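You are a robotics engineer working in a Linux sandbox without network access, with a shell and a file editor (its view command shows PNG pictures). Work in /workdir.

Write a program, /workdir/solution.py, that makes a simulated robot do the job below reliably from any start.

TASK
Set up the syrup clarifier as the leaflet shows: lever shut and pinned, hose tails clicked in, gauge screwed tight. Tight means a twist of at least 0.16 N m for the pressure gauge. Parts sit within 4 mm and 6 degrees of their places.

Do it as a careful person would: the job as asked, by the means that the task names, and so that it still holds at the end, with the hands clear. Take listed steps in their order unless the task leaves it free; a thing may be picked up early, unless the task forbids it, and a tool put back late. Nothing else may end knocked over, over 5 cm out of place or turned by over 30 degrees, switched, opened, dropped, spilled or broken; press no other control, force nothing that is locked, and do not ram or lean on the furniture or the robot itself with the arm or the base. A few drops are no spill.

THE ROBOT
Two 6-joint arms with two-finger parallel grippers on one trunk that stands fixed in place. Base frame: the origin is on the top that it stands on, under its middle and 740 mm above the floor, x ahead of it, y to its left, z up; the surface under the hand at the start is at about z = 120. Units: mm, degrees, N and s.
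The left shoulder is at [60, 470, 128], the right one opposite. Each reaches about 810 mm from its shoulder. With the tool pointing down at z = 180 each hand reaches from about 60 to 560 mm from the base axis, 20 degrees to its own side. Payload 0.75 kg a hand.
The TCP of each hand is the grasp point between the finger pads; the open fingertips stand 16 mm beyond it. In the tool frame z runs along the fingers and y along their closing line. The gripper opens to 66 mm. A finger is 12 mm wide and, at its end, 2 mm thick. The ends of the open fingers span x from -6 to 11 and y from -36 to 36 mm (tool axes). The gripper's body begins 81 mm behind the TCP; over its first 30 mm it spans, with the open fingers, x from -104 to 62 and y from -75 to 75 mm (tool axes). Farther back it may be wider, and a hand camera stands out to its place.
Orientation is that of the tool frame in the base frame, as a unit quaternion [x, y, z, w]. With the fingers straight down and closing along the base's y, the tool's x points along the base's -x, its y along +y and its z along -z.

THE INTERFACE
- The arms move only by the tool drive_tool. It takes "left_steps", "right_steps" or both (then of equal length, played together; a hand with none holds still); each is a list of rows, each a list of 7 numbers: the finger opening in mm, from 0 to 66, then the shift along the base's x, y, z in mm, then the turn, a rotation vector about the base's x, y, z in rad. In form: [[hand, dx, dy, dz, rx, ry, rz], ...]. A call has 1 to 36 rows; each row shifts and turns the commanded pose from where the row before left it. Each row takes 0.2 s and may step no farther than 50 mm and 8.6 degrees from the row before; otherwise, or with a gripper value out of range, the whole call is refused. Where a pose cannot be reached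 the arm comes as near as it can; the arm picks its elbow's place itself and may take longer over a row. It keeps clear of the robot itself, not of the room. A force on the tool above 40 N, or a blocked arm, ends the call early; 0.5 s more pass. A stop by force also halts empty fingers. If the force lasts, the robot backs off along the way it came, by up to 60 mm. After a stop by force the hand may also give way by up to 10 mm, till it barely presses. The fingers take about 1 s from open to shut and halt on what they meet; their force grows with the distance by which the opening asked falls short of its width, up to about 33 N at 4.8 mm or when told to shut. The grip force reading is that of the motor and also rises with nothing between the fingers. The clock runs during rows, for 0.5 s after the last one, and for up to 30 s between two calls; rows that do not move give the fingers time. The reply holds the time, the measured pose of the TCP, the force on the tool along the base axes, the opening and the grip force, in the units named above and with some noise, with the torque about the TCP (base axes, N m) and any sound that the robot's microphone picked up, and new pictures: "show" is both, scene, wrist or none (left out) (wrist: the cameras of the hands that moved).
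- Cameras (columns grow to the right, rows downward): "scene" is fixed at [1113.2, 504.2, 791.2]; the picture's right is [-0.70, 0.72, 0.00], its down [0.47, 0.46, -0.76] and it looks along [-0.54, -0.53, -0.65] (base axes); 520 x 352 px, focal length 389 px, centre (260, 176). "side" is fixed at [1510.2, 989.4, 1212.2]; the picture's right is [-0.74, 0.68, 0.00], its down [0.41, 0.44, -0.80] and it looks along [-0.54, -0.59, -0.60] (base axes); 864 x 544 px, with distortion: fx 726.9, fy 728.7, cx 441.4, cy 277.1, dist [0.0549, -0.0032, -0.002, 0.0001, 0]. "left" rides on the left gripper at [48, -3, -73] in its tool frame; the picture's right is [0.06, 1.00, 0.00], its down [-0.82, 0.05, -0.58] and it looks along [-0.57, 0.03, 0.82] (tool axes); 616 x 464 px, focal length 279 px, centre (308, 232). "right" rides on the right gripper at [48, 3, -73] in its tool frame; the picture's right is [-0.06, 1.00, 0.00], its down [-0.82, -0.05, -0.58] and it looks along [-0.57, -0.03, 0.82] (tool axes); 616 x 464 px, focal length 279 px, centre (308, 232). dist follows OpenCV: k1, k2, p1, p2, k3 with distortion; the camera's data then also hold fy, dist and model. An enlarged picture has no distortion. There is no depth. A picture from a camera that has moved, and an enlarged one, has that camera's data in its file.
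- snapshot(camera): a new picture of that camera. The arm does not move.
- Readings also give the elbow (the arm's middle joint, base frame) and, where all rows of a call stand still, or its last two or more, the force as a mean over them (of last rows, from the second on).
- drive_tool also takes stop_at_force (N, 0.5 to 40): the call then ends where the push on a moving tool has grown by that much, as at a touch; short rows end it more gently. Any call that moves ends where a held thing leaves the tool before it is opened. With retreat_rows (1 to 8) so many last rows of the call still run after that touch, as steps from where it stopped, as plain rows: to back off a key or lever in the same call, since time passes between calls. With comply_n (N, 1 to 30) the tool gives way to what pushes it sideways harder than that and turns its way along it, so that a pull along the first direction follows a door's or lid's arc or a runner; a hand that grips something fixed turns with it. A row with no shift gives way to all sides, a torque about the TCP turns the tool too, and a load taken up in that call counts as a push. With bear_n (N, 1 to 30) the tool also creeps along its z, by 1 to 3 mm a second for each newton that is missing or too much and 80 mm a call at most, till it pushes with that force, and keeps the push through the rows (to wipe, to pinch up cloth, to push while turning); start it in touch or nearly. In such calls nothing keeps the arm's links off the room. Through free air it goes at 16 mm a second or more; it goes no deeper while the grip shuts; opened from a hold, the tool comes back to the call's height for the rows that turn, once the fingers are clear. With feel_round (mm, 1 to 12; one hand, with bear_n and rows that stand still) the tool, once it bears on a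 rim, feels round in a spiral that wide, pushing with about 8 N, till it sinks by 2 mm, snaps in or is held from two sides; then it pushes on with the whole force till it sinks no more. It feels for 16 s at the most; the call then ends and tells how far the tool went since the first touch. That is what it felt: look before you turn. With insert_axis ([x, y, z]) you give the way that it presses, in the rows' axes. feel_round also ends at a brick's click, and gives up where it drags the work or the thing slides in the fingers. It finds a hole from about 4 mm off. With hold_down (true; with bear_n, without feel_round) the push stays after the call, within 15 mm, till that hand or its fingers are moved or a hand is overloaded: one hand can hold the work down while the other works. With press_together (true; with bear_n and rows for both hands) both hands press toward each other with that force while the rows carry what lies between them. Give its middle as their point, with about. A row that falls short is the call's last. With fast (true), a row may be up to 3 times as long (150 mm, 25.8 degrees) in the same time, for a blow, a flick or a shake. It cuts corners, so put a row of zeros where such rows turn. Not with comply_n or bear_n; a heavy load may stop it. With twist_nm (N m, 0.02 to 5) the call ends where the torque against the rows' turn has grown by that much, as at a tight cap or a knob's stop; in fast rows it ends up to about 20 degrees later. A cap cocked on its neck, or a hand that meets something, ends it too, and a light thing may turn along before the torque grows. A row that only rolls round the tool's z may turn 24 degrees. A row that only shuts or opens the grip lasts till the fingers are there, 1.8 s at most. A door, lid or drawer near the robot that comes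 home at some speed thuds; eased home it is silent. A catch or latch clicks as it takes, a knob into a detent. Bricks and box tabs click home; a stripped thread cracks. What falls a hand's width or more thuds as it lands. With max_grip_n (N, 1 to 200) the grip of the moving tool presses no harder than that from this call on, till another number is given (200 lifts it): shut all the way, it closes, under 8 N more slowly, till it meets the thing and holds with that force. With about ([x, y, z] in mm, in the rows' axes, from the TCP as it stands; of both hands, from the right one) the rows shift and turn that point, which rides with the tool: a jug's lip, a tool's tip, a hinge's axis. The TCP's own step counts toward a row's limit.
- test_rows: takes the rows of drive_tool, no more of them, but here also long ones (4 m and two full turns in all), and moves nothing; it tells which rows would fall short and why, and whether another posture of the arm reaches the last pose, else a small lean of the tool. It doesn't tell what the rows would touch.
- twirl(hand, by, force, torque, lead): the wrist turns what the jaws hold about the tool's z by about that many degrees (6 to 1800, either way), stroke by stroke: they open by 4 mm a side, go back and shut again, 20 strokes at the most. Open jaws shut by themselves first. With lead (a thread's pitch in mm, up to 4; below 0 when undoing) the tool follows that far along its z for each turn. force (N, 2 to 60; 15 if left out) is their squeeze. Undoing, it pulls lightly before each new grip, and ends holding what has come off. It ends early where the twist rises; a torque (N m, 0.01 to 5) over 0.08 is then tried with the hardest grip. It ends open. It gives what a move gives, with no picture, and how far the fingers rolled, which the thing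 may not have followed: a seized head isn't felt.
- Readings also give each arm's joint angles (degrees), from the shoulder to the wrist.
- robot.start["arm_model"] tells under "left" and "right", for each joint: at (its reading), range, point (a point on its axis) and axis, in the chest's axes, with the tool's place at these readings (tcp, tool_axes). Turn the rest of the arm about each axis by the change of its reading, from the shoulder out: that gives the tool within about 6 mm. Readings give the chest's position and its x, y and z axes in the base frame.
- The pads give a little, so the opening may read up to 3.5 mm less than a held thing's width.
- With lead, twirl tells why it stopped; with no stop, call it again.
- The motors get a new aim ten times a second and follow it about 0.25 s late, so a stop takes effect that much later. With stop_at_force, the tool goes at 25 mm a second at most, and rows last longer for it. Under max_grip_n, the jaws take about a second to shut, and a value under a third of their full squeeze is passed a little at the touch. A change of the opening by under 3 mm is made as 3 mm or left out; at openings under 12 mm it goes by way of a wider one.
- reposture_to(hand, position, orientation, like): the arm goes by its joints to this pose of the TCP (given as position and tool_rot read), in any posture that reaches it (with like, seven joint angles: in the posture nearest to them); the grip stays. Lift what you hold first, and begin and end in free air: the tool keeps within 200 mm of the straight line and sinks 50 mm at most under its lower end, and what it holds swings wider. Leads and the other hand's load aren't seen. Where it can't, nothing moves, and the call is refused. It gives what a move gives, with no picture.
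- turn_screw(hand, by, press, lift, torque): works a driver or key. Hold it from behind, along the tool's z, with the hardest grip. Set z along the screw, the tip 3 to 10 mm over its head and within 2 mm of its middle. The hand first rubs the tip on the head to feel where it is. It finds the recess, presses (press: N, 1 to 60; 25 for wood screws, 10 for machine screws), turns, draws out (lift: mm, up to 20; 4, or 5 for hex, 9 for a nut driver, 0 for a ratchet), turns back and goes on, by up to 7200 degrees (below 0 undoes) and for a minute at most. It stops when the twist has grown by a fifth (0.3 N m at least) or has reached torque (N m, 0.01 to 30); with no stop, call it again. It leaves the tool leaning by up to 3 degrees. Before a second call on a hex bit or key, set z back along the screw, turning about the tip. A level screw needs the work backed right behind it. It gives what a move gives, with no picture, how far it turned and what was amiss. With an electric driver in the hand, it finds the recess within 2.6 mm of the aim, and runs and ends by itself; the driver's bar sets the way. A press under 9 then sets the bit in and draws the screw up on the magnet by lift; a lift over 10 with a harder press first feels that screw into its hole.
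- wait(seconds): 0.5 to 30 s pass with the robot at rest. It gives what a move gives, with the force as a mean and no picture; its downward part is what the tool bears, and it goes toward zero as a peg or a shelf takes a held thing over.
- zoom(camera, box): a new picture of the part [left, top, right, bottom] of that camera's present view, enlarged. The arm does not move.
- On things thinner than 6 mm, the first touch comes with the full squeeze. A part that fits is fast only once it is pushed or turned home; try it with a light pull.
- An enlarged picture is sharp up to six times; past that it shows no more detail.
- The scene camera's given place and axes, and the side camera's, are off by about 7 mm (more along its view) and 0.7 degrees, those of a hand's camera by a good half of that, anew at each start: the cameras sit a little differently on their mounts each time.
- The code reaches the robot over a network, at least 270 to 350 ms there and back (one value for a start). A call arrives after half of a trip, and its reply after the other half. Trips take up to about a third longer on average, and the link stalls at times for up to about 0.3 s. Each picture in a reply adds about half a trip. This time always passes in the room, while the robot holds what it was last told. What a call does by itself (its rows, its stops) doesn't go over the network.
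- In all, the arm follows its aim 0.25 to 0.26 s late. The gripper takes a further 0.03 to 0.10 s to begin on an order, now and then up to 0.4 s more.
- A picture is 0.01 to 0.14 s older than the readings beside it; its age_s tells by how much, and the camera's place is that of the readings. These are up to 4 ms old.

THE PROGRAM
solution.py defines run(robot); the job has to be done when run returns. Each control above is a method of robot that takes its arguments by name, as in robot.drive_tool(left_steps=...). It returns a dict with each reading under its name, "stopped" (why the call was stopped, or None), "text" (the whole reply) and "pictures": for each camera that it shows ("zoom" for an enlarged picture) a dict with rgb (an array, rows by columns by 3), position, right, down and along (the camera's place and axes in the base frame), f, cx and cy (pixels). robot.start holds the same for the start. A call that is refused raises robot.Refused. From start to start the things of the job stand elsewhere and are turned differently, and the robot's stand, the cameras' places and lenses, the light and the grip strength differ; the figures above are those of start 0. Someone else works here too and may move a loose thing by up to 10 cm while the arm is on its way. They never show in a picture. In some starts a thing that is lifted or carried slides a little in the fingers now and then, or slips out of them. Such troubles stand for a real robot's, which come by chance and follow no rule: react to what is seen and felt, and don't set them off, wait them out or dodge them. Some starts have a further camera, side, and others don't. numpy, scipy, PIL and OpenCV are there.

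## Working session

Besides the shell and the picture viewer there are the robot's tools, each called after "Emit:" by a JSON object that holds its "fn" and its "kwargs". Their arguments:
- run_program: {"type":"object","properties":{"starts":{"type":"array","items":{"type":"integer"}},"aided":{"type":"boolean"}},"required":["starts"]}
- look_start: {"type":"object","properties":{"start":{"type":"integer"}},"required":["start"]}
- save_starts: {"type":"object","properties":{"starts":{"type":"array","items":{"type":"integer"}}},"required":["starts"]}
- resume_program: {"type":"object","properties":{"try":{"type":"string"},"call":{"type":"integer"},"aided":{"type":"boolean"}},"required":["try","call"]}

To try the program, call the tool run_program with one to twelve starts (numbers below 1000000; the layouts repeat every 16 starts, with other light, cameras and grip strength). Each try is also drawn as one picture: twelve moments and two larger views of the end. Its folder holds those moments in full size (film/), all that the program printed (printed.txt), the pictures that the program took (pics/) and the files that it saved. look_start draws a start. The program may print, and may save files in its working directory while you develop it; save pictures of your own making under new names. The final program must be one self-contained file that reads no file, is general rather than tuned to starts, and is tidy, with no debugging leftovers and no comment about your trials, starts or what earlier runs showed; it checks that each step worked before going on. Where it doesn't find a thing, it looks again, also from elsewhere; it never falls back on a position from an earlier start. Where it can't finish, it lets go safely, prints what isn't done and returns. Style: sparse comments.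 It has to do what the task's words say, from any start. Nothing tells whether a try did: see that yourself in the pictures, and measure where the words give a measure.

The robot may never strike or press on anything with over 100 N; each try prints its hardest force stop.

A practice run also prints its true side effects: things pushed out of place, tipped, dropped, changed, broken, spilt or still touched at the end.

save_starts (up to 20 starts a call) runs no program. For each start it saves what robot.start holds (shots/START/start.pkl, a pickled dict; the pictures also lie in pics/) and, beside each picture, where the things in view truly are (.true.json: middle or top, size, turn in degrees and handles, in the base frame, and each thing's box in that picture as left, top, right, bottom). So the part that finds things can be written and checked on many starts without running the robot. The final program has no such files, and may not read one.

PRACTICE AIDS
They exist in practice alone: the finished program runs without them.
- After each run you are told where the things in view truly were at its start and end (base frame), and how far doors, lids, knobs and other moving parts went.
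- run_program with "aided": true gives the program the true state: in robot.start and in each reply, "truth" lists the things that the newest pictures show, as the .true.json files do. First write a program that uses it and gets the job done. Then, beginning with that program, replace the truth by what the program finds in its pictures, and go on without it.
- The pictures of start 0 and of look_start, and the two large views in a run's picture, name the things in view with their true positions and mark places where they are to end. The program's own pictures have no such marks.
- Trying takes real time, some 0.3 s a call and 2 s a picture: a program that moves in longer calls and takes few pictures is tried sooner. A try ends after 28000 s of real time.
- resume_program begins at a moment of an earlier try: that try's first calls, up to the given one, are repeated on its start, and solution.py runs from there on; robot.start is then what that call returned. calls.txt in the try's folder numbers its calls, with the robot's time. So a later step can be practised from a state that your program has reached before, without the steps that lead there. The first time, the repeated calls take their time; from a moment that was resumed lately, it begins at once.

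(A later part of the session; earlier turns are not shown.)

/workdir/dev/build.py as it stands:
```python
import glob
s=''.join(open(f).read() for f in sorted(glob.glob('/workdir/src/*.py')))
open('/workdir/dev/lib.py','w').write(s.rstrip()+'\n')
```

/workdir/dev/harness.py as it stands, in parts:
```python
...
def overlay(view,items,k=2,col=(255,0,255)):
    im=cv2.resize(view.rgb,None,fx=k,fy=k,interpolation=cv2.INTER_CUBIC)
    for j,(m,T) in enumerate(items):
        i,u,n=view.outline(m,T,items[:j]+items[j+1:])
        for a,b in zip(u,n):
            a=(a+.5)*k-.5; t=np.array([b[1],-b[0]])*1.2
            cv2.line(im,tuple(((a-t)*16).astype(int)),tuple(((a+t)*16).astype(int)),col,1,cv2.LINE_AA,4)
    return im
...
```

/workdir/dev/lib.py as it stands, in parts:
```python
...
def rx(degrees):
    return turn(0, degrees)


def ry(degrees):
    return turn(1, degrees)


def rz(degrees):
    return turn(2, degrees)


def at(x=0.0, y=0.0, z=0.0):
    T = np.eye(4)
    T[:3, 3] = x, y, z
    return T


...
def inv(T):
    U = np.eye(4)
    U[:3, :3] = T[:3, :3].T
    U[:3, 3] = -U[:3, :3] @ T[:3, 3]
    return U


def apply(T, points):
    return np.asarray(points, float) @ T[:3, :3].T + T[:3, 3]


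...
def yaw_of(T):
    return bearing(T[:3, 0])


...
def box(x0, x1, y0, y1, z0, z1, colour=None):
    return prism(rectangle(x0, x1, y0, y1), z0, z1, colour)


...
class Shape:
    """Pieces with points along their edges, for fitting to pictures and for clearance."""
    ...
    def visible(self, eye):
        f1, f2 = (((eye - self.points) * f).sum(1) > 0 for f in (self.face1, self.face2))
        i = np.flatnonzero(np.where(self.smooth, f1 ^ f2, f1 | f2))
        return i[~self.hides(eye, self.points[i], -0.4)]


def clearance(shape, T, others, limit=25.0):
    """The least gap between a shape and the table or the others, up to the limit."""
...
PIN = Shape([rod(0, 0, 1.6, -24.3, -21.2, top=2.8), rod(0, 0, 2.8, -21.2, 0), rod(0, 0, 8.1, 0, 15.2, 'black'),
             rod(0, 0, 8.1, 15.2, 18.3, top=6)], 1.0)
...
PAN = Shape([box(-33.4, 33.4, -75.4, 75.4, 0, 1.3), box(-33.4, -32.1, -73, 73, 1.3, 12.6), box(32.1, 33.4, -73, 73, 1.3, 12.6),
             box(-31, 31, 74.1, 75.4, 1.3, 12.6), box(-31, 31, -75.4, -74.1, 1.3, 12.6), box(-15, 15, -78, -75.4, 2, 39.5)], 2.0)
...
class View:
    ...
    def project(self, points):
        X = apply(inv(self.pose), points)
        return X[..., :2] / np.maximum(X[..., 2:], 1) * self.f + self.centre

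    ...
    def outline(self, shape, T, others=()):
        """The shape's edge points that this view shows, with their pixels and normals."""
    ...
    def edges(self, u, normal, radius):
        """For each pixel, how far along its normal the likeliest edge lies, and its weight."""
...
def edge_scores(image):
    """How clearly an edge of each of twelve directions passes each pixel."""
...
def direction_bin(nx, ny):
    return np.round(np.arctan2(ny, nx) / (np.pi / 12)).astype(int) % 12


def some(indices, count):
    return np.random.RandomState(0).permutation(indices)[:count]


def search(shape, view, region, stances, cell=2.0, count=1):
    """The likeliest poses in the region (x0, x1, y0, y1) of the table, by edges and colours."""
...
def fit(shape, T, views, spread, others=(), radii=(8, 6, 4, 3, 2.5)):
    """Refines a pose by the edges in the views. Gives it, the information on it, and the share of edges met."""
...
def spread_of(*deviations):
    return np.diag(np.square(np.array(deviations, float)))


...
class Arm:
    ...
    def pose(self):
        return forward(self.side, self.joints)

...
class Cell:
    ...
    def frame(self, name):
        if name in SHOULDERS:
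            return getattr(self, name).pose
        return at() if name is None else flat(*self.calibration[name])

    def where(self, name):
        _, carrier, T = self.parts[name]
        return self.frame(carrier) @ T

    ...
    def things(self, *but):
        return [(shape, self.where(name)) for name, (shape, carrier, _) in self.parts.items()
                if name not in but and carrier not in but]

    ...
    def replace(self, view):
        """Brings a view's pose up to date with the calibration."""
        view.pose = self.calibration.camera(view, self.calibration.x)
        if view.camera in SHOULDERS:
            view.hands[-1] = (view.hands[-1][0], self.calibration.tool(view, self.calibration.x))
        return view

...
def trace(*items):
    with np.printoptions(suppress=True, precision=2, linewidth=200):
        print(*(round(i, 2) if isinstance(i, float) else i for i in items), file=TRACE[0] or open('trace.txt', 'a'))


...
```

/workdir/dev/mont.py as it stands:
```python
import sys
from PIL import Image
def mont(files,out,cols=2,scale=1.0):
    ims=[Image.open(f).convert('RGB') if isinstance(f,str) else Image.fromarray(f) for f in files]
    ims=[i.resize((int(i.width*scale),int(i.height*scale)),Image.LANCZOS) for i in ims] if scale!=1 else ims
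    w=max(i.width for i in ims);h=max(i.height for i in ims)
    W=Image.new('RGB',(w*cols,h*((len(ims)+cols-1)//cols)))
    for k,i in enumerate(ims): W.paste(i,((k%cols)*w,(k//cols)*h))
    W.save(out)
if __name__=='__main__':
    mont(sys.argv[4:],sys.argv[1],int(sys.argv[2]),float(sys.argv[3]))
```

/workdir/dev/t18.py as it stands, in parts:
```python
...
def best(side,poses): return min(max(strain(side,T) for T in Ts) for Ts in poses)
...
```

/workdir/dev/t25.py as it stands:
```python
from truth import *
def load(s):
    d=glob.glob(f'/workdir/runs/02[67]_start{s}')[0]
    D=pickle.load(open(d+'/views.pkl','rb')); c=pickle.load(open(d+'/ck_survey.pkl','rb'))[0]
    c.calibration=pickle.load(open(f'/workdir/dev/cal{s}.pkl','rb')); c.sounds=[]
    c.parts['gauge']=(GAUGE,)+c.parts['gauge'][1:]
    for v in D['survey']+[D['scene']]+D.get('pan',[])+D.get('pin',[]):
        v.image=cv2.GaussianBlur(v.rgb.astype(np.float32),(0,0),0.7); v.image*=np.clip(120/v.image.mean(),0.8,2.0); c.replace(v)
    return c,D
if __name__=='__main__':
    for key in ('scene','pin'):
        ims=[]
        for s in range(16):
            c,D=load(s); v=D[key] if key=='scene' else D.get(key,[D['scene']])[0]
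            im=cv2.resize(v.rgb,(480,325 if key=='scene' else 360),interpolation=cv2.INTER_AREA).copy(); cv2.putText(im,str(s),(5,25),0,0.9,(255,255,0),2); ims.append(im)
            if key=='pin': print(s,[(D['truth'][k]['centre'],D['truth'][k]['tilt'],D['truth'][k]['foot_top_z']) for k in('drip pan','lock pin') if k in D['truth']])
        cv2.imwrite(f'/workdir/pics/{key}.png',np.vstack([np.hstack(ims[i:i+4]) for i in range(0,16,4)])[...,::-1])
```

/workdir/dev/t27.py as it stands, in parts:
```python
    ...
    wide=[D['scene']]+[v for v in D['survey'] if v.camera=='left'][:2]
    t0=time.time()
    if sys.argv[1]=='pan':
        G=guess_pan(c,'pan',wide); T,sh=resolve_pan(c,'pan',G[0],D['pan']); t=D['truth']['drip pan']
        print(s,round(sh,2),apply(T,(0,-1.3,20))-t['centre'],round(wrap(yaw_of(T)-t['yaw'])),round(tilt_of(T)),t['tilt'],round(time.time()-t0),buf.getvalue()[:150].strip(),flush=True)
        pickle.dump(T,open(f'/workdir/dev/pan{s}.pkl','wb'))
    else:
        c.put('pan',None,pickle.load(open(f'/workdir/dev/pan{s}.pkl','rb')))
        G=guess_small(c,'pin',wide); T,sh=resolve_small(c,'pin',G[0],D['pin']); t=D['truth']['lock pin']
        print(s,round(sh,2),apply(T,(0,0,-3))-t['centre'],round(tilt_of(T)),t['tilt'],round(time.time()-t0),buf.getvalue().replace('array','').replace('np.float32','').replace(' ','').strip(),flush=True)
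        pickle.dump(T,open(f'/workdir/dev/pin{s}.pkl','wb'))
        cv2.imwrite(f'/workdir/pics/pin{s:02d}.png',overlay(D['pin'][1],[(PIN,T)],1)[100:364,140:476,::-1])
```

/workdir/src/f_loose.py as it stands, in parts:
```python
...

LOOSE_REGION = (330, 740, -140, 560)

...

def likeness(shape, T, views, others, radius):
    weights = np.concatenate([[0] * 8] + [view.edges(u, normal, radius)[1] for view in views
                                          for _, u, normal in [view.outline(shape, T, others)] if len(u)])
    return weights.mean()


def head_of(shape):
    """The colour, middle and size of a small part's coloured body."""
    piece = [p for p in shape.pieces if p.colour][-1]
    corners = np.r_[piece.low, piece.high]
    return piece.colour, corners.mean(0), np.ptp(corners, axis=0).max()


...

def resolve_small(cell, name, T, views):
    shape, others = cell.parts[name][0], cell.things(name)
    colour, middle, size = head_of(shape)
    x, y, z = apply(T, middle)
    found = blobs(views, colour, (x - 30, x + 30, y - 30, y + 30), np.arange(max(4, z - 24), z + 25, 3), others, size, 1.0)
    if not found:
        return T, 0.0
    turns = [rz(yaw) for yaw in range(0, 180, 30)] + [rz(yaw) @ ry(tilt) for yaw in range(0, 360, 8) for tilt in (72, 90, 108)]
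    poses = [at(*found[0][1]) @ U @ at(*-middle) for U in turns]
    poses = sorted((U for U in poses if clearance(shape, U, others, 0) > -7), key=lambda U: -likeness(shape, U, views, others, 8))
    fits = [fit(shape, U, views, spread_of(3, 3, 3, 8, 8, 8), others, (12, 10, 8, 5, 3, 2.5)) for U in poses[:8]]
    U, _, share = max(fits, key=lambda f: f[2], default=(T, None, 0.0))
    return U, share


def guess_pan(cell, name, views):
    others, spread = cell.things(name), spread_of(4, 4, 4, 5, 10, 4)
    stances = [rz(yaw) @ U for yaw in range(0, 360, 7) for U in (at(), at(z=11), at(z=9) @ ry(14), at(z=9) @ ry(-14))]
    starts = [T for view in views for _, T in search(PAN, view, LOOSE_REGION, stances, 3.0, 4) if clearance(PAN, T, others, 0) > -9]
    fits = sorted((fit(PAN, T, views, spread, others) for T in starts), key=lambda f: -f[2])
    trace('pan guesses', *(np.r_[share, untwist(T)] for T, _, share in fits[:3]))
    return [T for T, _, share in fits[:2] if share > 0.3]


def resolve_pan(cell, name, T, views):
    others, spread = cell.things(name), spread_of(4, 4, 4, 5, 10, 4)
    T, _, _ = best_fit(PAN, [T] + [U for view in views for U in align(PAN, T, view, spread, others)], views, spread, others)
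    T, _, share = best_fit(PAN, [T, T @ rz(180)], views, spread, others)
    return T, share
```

View /workdir/pics/m.png

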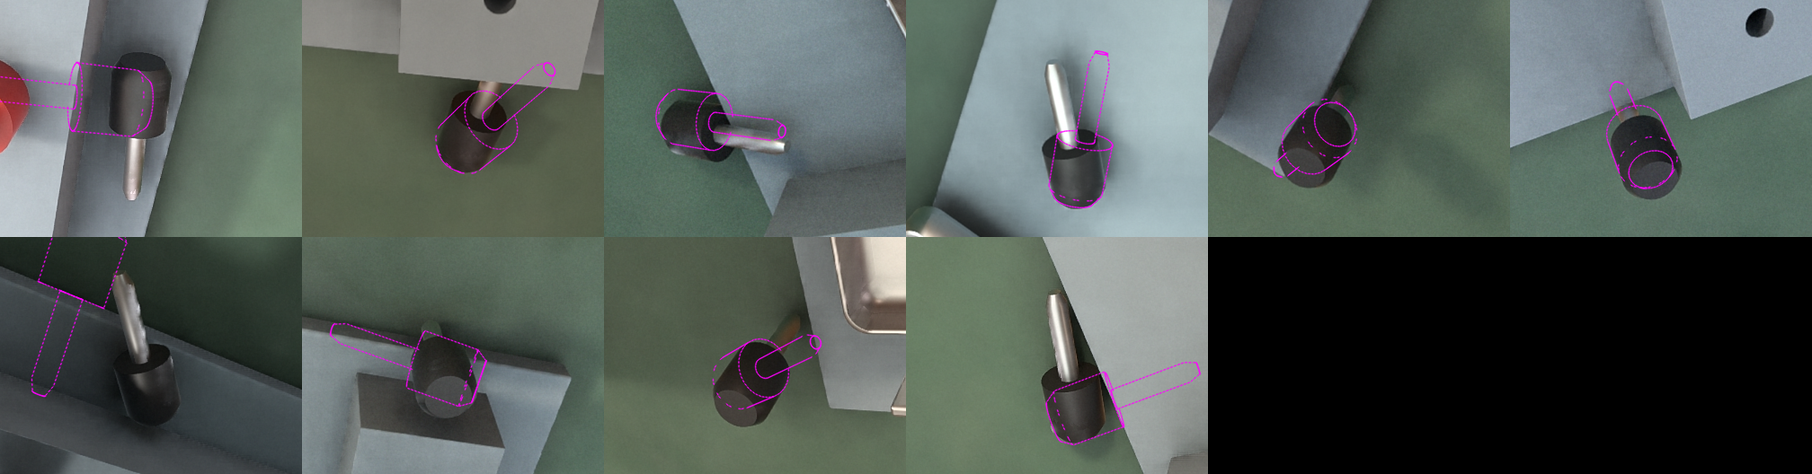

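```bash
cd /workdir; python3 - <<'E'
p='src/f_loose.py'; s=open(p).read()
a=s.index('def likeness'); b=s.index('def head_of')
s=s[:a]+'''def scan(shape, poses, views, others, span, count):
    """Slides each pose through a cube, rates it by the edges in all views, and fits the best. Gives a pose and its share of edges."""
    grid = np.mgrid[-span:span + 0.1:1.25, -span:span + 0.1:1.25, -span:span + 0.1:1.25].reshape(3, -1).T
    middle, layers = np.mean([apply(T, shape.middle) for T in poses], 0), []
    for view in views:
        shifts = np.round(view.project(middle + grid) - view.project(middle)).astype(int)
        reach = min(np.abs(shifts).max(), 70)
        layers.append((view, [np.pad(e, reach + 80) for e in edge_scores(view.image)], reach, np.clip(shifts + reach, 0, 2 * reach)))
    found = []
    for T in poses:
        total = np.where(grid[:, 2] + apply(T, shape.skin)[:, 2].min() > -3, 0.0, -9.0)
        for view, maps, reach, shifts in layers:
            _, u, normal = view.outline(shape, T)
            k = some(len(u), 160)
            corners = zip(u[k].round().astype(int) + 80, direction_bin(normal[k, 0], normal[k, 1]))
            if len(k) > 12:
                total += sum(maps[b][y:y + 2 * reach + 1, x:x + 2 * reach + 1] for (x, y), b in corners)[shifts[:, 1], shifts[:, 0]] / len(k)
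        found.append((total.max(), at(*grid[total.argmax()]) @ T))
    free = (T for _, T in sorted(found, key=lambda f: -f[0]) if clearance(shape, T, others, 0) > -4)
    fits = [fit(shape, T, views, spread_of(2, 2, 2, 5, 5, 5), others, (6, 5, 4, 3, 2.5)) for T in itertools.islice(free, count)]
    shown = lambda T: sum(len(v.outline(shape, T, others)[0]) for v in views) / (1 + sum(len(shape.visible(apply(inv(T), v.pose[:3, 3]))) for v in views))
    return max(((T, share * min(1, shown(T) + 0.25)) for T, _, share in fits), key=lambda f: f[1], default=(poses[0], 0.0))


'''+s[b:]
a=s.index('def resolve_small'); b=s.index('def guess_pan')
s=s[:a]+'''def resolve_small(cell, name, T, views):
    shape = cell.parts[name][0]
    middle = head_of(shape)[1]
    turns = [rz(yaw) for yaw in range(0, 180, 15)] + [rz(yaw) @ ry(tilt) for yaw in range(0, 360, 8) for tilt in (70, 80, 90, 100, 110)]
    return scan(shape, [at(*apply(T, middle)) @ U @ at(*-middle) for U in turns], views, cell.things(name), 15, 8)


'''+s[b:]
a=s.index('def guess_pan')
s=s[:a]+'''def guess_pan(cell, name, views):
    others = cell.things(name) + [(Shape([box(-90, 138, -95, 70, 0, 60)], 10), cell.frame('press'))]
    stances = [rz(yaw) @ U for yaw in range(0, 360, 7) for U in (at(), at(z=11), at(z=9) @ ry(14), at(z=9) @ ry(-14))]
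    starts = [T for view in views for _, T in search(PAN, view, LOOSE_REGION, stances, 3.0, 6) if clearance(PAN, T, others, 0) > -9]
    fits = sorted((fit(PAN, T, views, spread_of(4, 4, 4, 5, 10, 4), cell.things(name)) for T in starts), key=lambda f: -f[2])
    trace('pan guesses', *(np.r_[share, T[:3, 3]] for T, _, share in fits[:3]))
    return [T for T, _, share in fits[:3] if share > 0.3]


def resolve_pan(cell, name, T, views):
    turns = itertools.product((-4, -2, 0, 2, 4, 176, 178, 180, 182, 184), (-8, -4, 0, 4, 8), (-18, -12, -6, 0, 6, 12, 18))
    return scan(PAN, [at(*T[:3, 3]) @ rz(yaw_of(T) + a) @ rx(b) @ ry(c) for a, b, c in turns], views, cell.things(name), 15, 8)


'''
s=s.replace("LOOSE_REGION = (330, 740, -140, 560)","LOOSE_REGION = (330, 720, -140, 560)")
open(p,'w').write(s)
E
python3 dev/build.py
python3 - <<'E'
p='/workdir/dev/t27.py'; s=open(p).read()
s=s.replace("    t0=time.time()\n","""    t0=time.time()
    for v in D['pin']:
        k=0.55; v.rgb=cv2.resize(v.rgb,None,fx=k,fy=k,interpolation=cv2.INTER_AREA); v.f*=k; v.centre=(v.centre+.5)*k-.5; v.size=np.array(v.rgb.shape[1::-1])
        v.image=cv2.GaussianBlur(v.rgb.astype(np.float32),(0,0),0.7); v.image*=np.clip(120/v.image.mean(),0.8,2.0)
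""").replace("T,sh=resolve_small(c,'pin',G[0],D['pin']); t=D['truth']['lock pin']","R=[resolve_small(c,'pin',g,D['pin']) for g in G]; T,sh=max(R,key=lambda r:r[1]); t=D['truth']['lock pin']; print([round(r[1],2) for r in R],end=' ')").replace("overlay(D['pin'][1],[(PIN,T)],1)[100:364,140:476,::-1]","overlay(D['pin'][1],[(PIN,T)],2)[130:380,190:490,::-1]").replace(",buf.getvalue().replace('array','').replace('np.float32','').replace(' ','').strip()","")
open(p,'w').write(s)
E
cat > dev/par.sh <<'E'
#!/bin/bash
# usage: par.sh script args... (appends starts 0-7 / 8-15)
export OMP_NUM_THREADS=1 OPENBLAS_NUM_THREADS=1; cd /workdir/dev
python3 "$@" 0 1 2 3 4 5 6 7 > /tmp/a.txt 2>&1 & python3 "$@" 8 9 10 11 12 13 14 15 > /tmp/b.txt 2>&1; wait; cat /tmp/a.txt /tmp/b.txt
E
chmod +x dev/par.sh; dev/par.sh t27.py pan; dev/par.sh t27.py pin; python3 dev/mont.py pics/m.png 6 1 pics/pin[01]?.png
```

```text
0 0.76 [ 2.89 -3.99  1.13] 0 1 0 8 pan guesses [  0.76 502.75 216.32  10.37] [  0.7  502.01 215.19  10.97] [  0.62 497.74 216.36   5.63]
1 0.51 [0.68 7.55 0.39] -180 4 0 8 pan guesses [  0.7  535.04 242.5    1.24] [  0.64 539.06 242.76   0.44] [  0.58 534.51 246.29  12.35]
2 0.0 [  36.69 -405.39    2.22] 112 14 0 4 pan guesses [   0.73  515.02 -139.63   -0.08] [  0.49 464.9  256.92  11.76] [  0.48 475.07 246.42   3.82]
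3 0.61 [ 2.04  3.74 -0.32] 0 7 8 8 pan guesses [  0.58 642.68 113.2    8.97] [  0.54 653.82 106.63   1.44] [  0.53 646.48 108.65   0.33]
4 0.63 [8.31 1.53 2.33] 0 1 0 8 pan guesses [  0.67 515.51 161.62  11.27] [  0.66 515.03 160.91  10.75] [  0.64 514.94 161.14  10.91]
5 0.69 [ 1.06 -5.17  0.19] 0 8 7 8 pan guesses [  0.65 556.37 222.81   7.46] [  0.63 553.66 223.84   9.1 ] [  0.54 551.84 223.07   7.09]
6 0.67 [ 2.35 -4.85  0.51] -2 1 0 7 pan guesses [  0.67 455.19 272.46  11.06] [  0.65 454.31 277.09   8.71] [  0.61 457.72 271.73   0.84]
7 0.57 [-1.99  2.72  0.7 ] 1 17 17 8 pan guesses [  0.67 538.42 163.89  10.  ] [  0.67 538.42 163.89  10.  ] [  0.67 538.3  163.93   9.98]
8 0.67 [-4.53  5.02  0.65] 1 14 15 8 pan guesses [  0.74 635.97 148.52  10.33] [  0.73 636.35 148.33  10.6 ] [  0.7  635.7  148.48  10.41]
9 0.63 [ 1.56 -5.41  1.54] 0 0 0 8 pan guesses [  0.61 502.53 193.22  12.11] [  0.58 380.45  -9.85   9.83] [  0.54 497.7  204.17   1.27]
10 0.74 [-4.29  1.58  0.95] 0 3 0 8 pan guesses [  0.7  539.85 211.6   10.62] [  0.7  539.79 211.63  10.6 ] [  0.66 539.5  211.55  10.18]
11 0.7 [ 0.71 -5.04  2.05] -1 14 14 7 pan guesses [  0.77 606.89 172.18  10.13] [  0.76 606.89 172.1   10.21] [  0.72 607.22 174.03  10.03]
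12 0.65 [-2.13  2.81  0.01] -180 1 0 8 pan guesses [  0.68 513.63 303.26  12.08] [  0.63 513.76 303.93  11.31] [  0.56 514.7  307.4    8.99]
13 0.75 [-4.85  1.85  0.44] 1 11 11 7 pan guesses [  0.76 601.73 242.4   10.97] [  0.75 601.41 242.41  10.87] [  0.67 601.53 242.58  10.89]
14 0.67 [ 3.51 -3.91 -1.2 ] -1 0 0 9 pan guesses [  0.62 505.38 246.07  10.61] [  0.6  507.2  249.62   6.83] [  0.51 501.27 242.77   5.51]
15 0.72 [ 8.48 -7.24  1.58] 0 18 19 9 pan guesses [  0.62 656.02 148.95  10.19] [  0.62 656.02 148.95  10.19] [  0.58 656.32 149.81  10.93]
[0.25, 0.75, 0.0] 0 0.75 [ 4.71 -4.79 -0.44] 89 90 5
[0.15, 0.0, 0.0] 1 0.15 [-2.45 26.68 12.11] 0 102 3
[0.78, 0.0, 0.0] 2 0.78 [10.13 -0.18  0.06] 112 111 4
[0.71, 0.0, 0.0] 3 0.71 [2.33 3.14 0.71] 91 90 4
[0.83, 0.0, 0.0] 4 0.83 [7.23 1.54 2.23] 0 0 4
[0.71, 0.0, 0.0] 5 0.71 [ 2.15 -3.89 -0.73] 92 90 4
[0.0, 0.73, 0.0] 6 0.73 [ 1.12 -6.16  0.1 ] 1 0 4
[0.0, 0.55, 0.27] 7 0.55 [-2.48  3.18 -0.16] 88 90 5
[0.82, 0.0, 0.0] 8 0.82 [-6.16  5.41 -1.19] 0 0 4
[0.85, 0.0, 0.0] 9 0.85 [ 1.9  -6.25  1.11] 1 0 4
[0.52, 0.0, 0.0] 10 0.52 [-0.95 -2.29  1.76] 2 90 3
[0.8, 0.25, 0.0] 11 0.8 [ 1.72 -4.27  0.45] 1 0 5
[0.89, 0.36, 0.0] 12 0.89 [ 1.95  2.85 -1.09] 0 0 4
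[0.71, 0.17, 0.0] 13 0.71 [-4.51  2.27 -0.65] 89 90 4
[0.78, 0.16, 0.0] 14 0.78 [ 2.75 -2.87 -0.19] 0 0 4
[0.0, 0.77, 0.0] 15 0.77 [11.84 -7.24 -1.38] 91 90 3
```

View /workdir/pics/m.png

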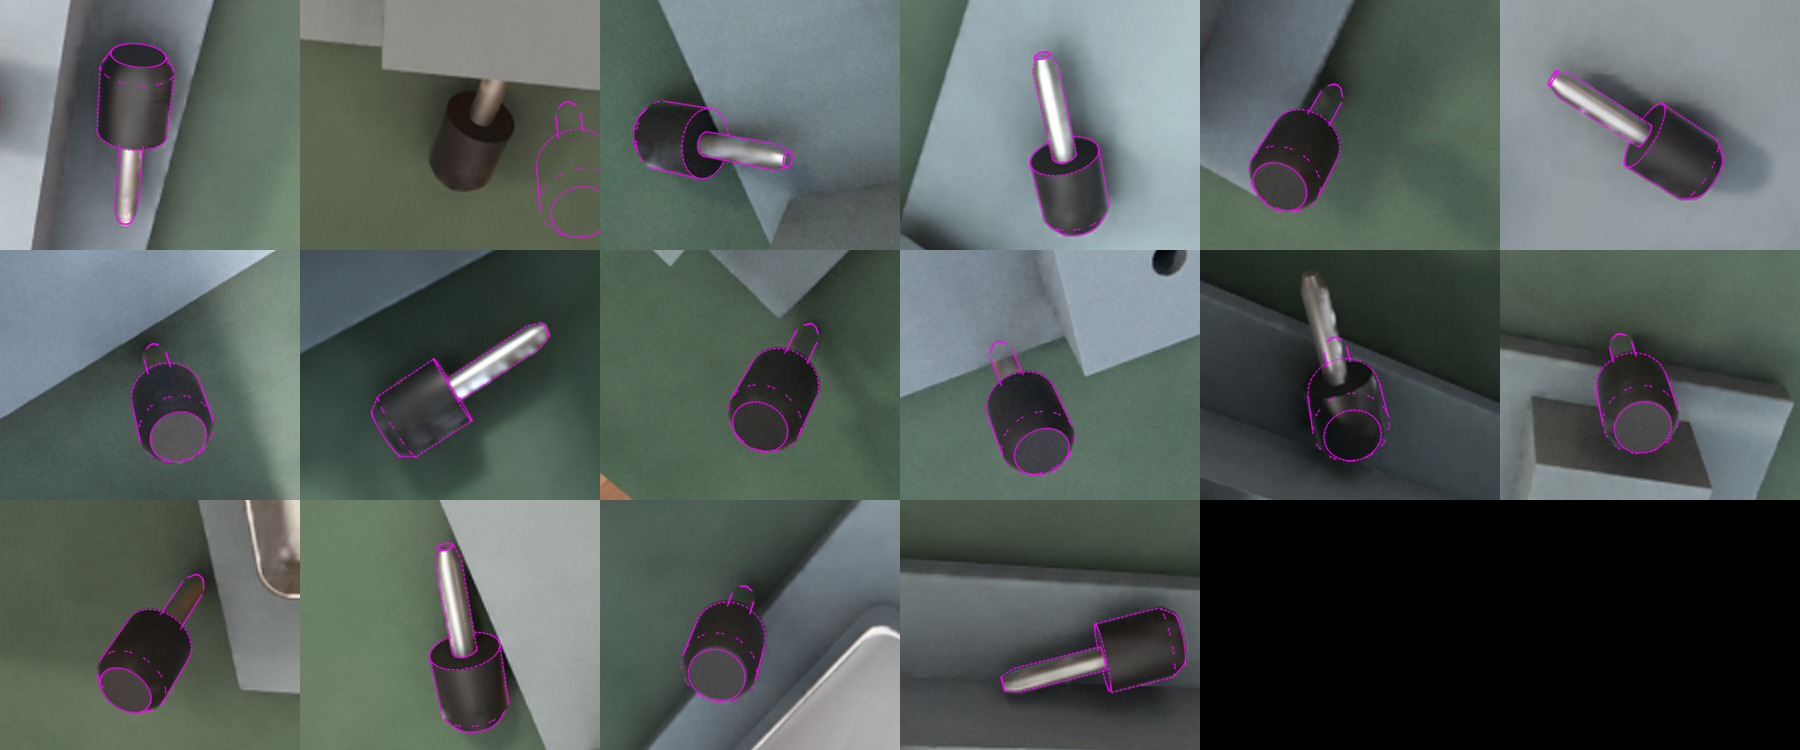

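```bash
cd /workdir; wc -l src/*.py dev/harness.py dev/build.py
```

```text
  204 src/a_geometry.py
   86 src/b_things.py
  209 src/c_vision.py
  193 src/d_arms.py
  299 src/e_cell.py
   93 src/f_loose.py
  144 src/f_press.py
   44 src/g_handling.py
   55 src/h_plates.py
   82 src/j_lever.py
  120 src/k_plugs.py
   17 src/z_trace.py
   50 dev/harness.py
    3 dev/build.py
 1599 total
```

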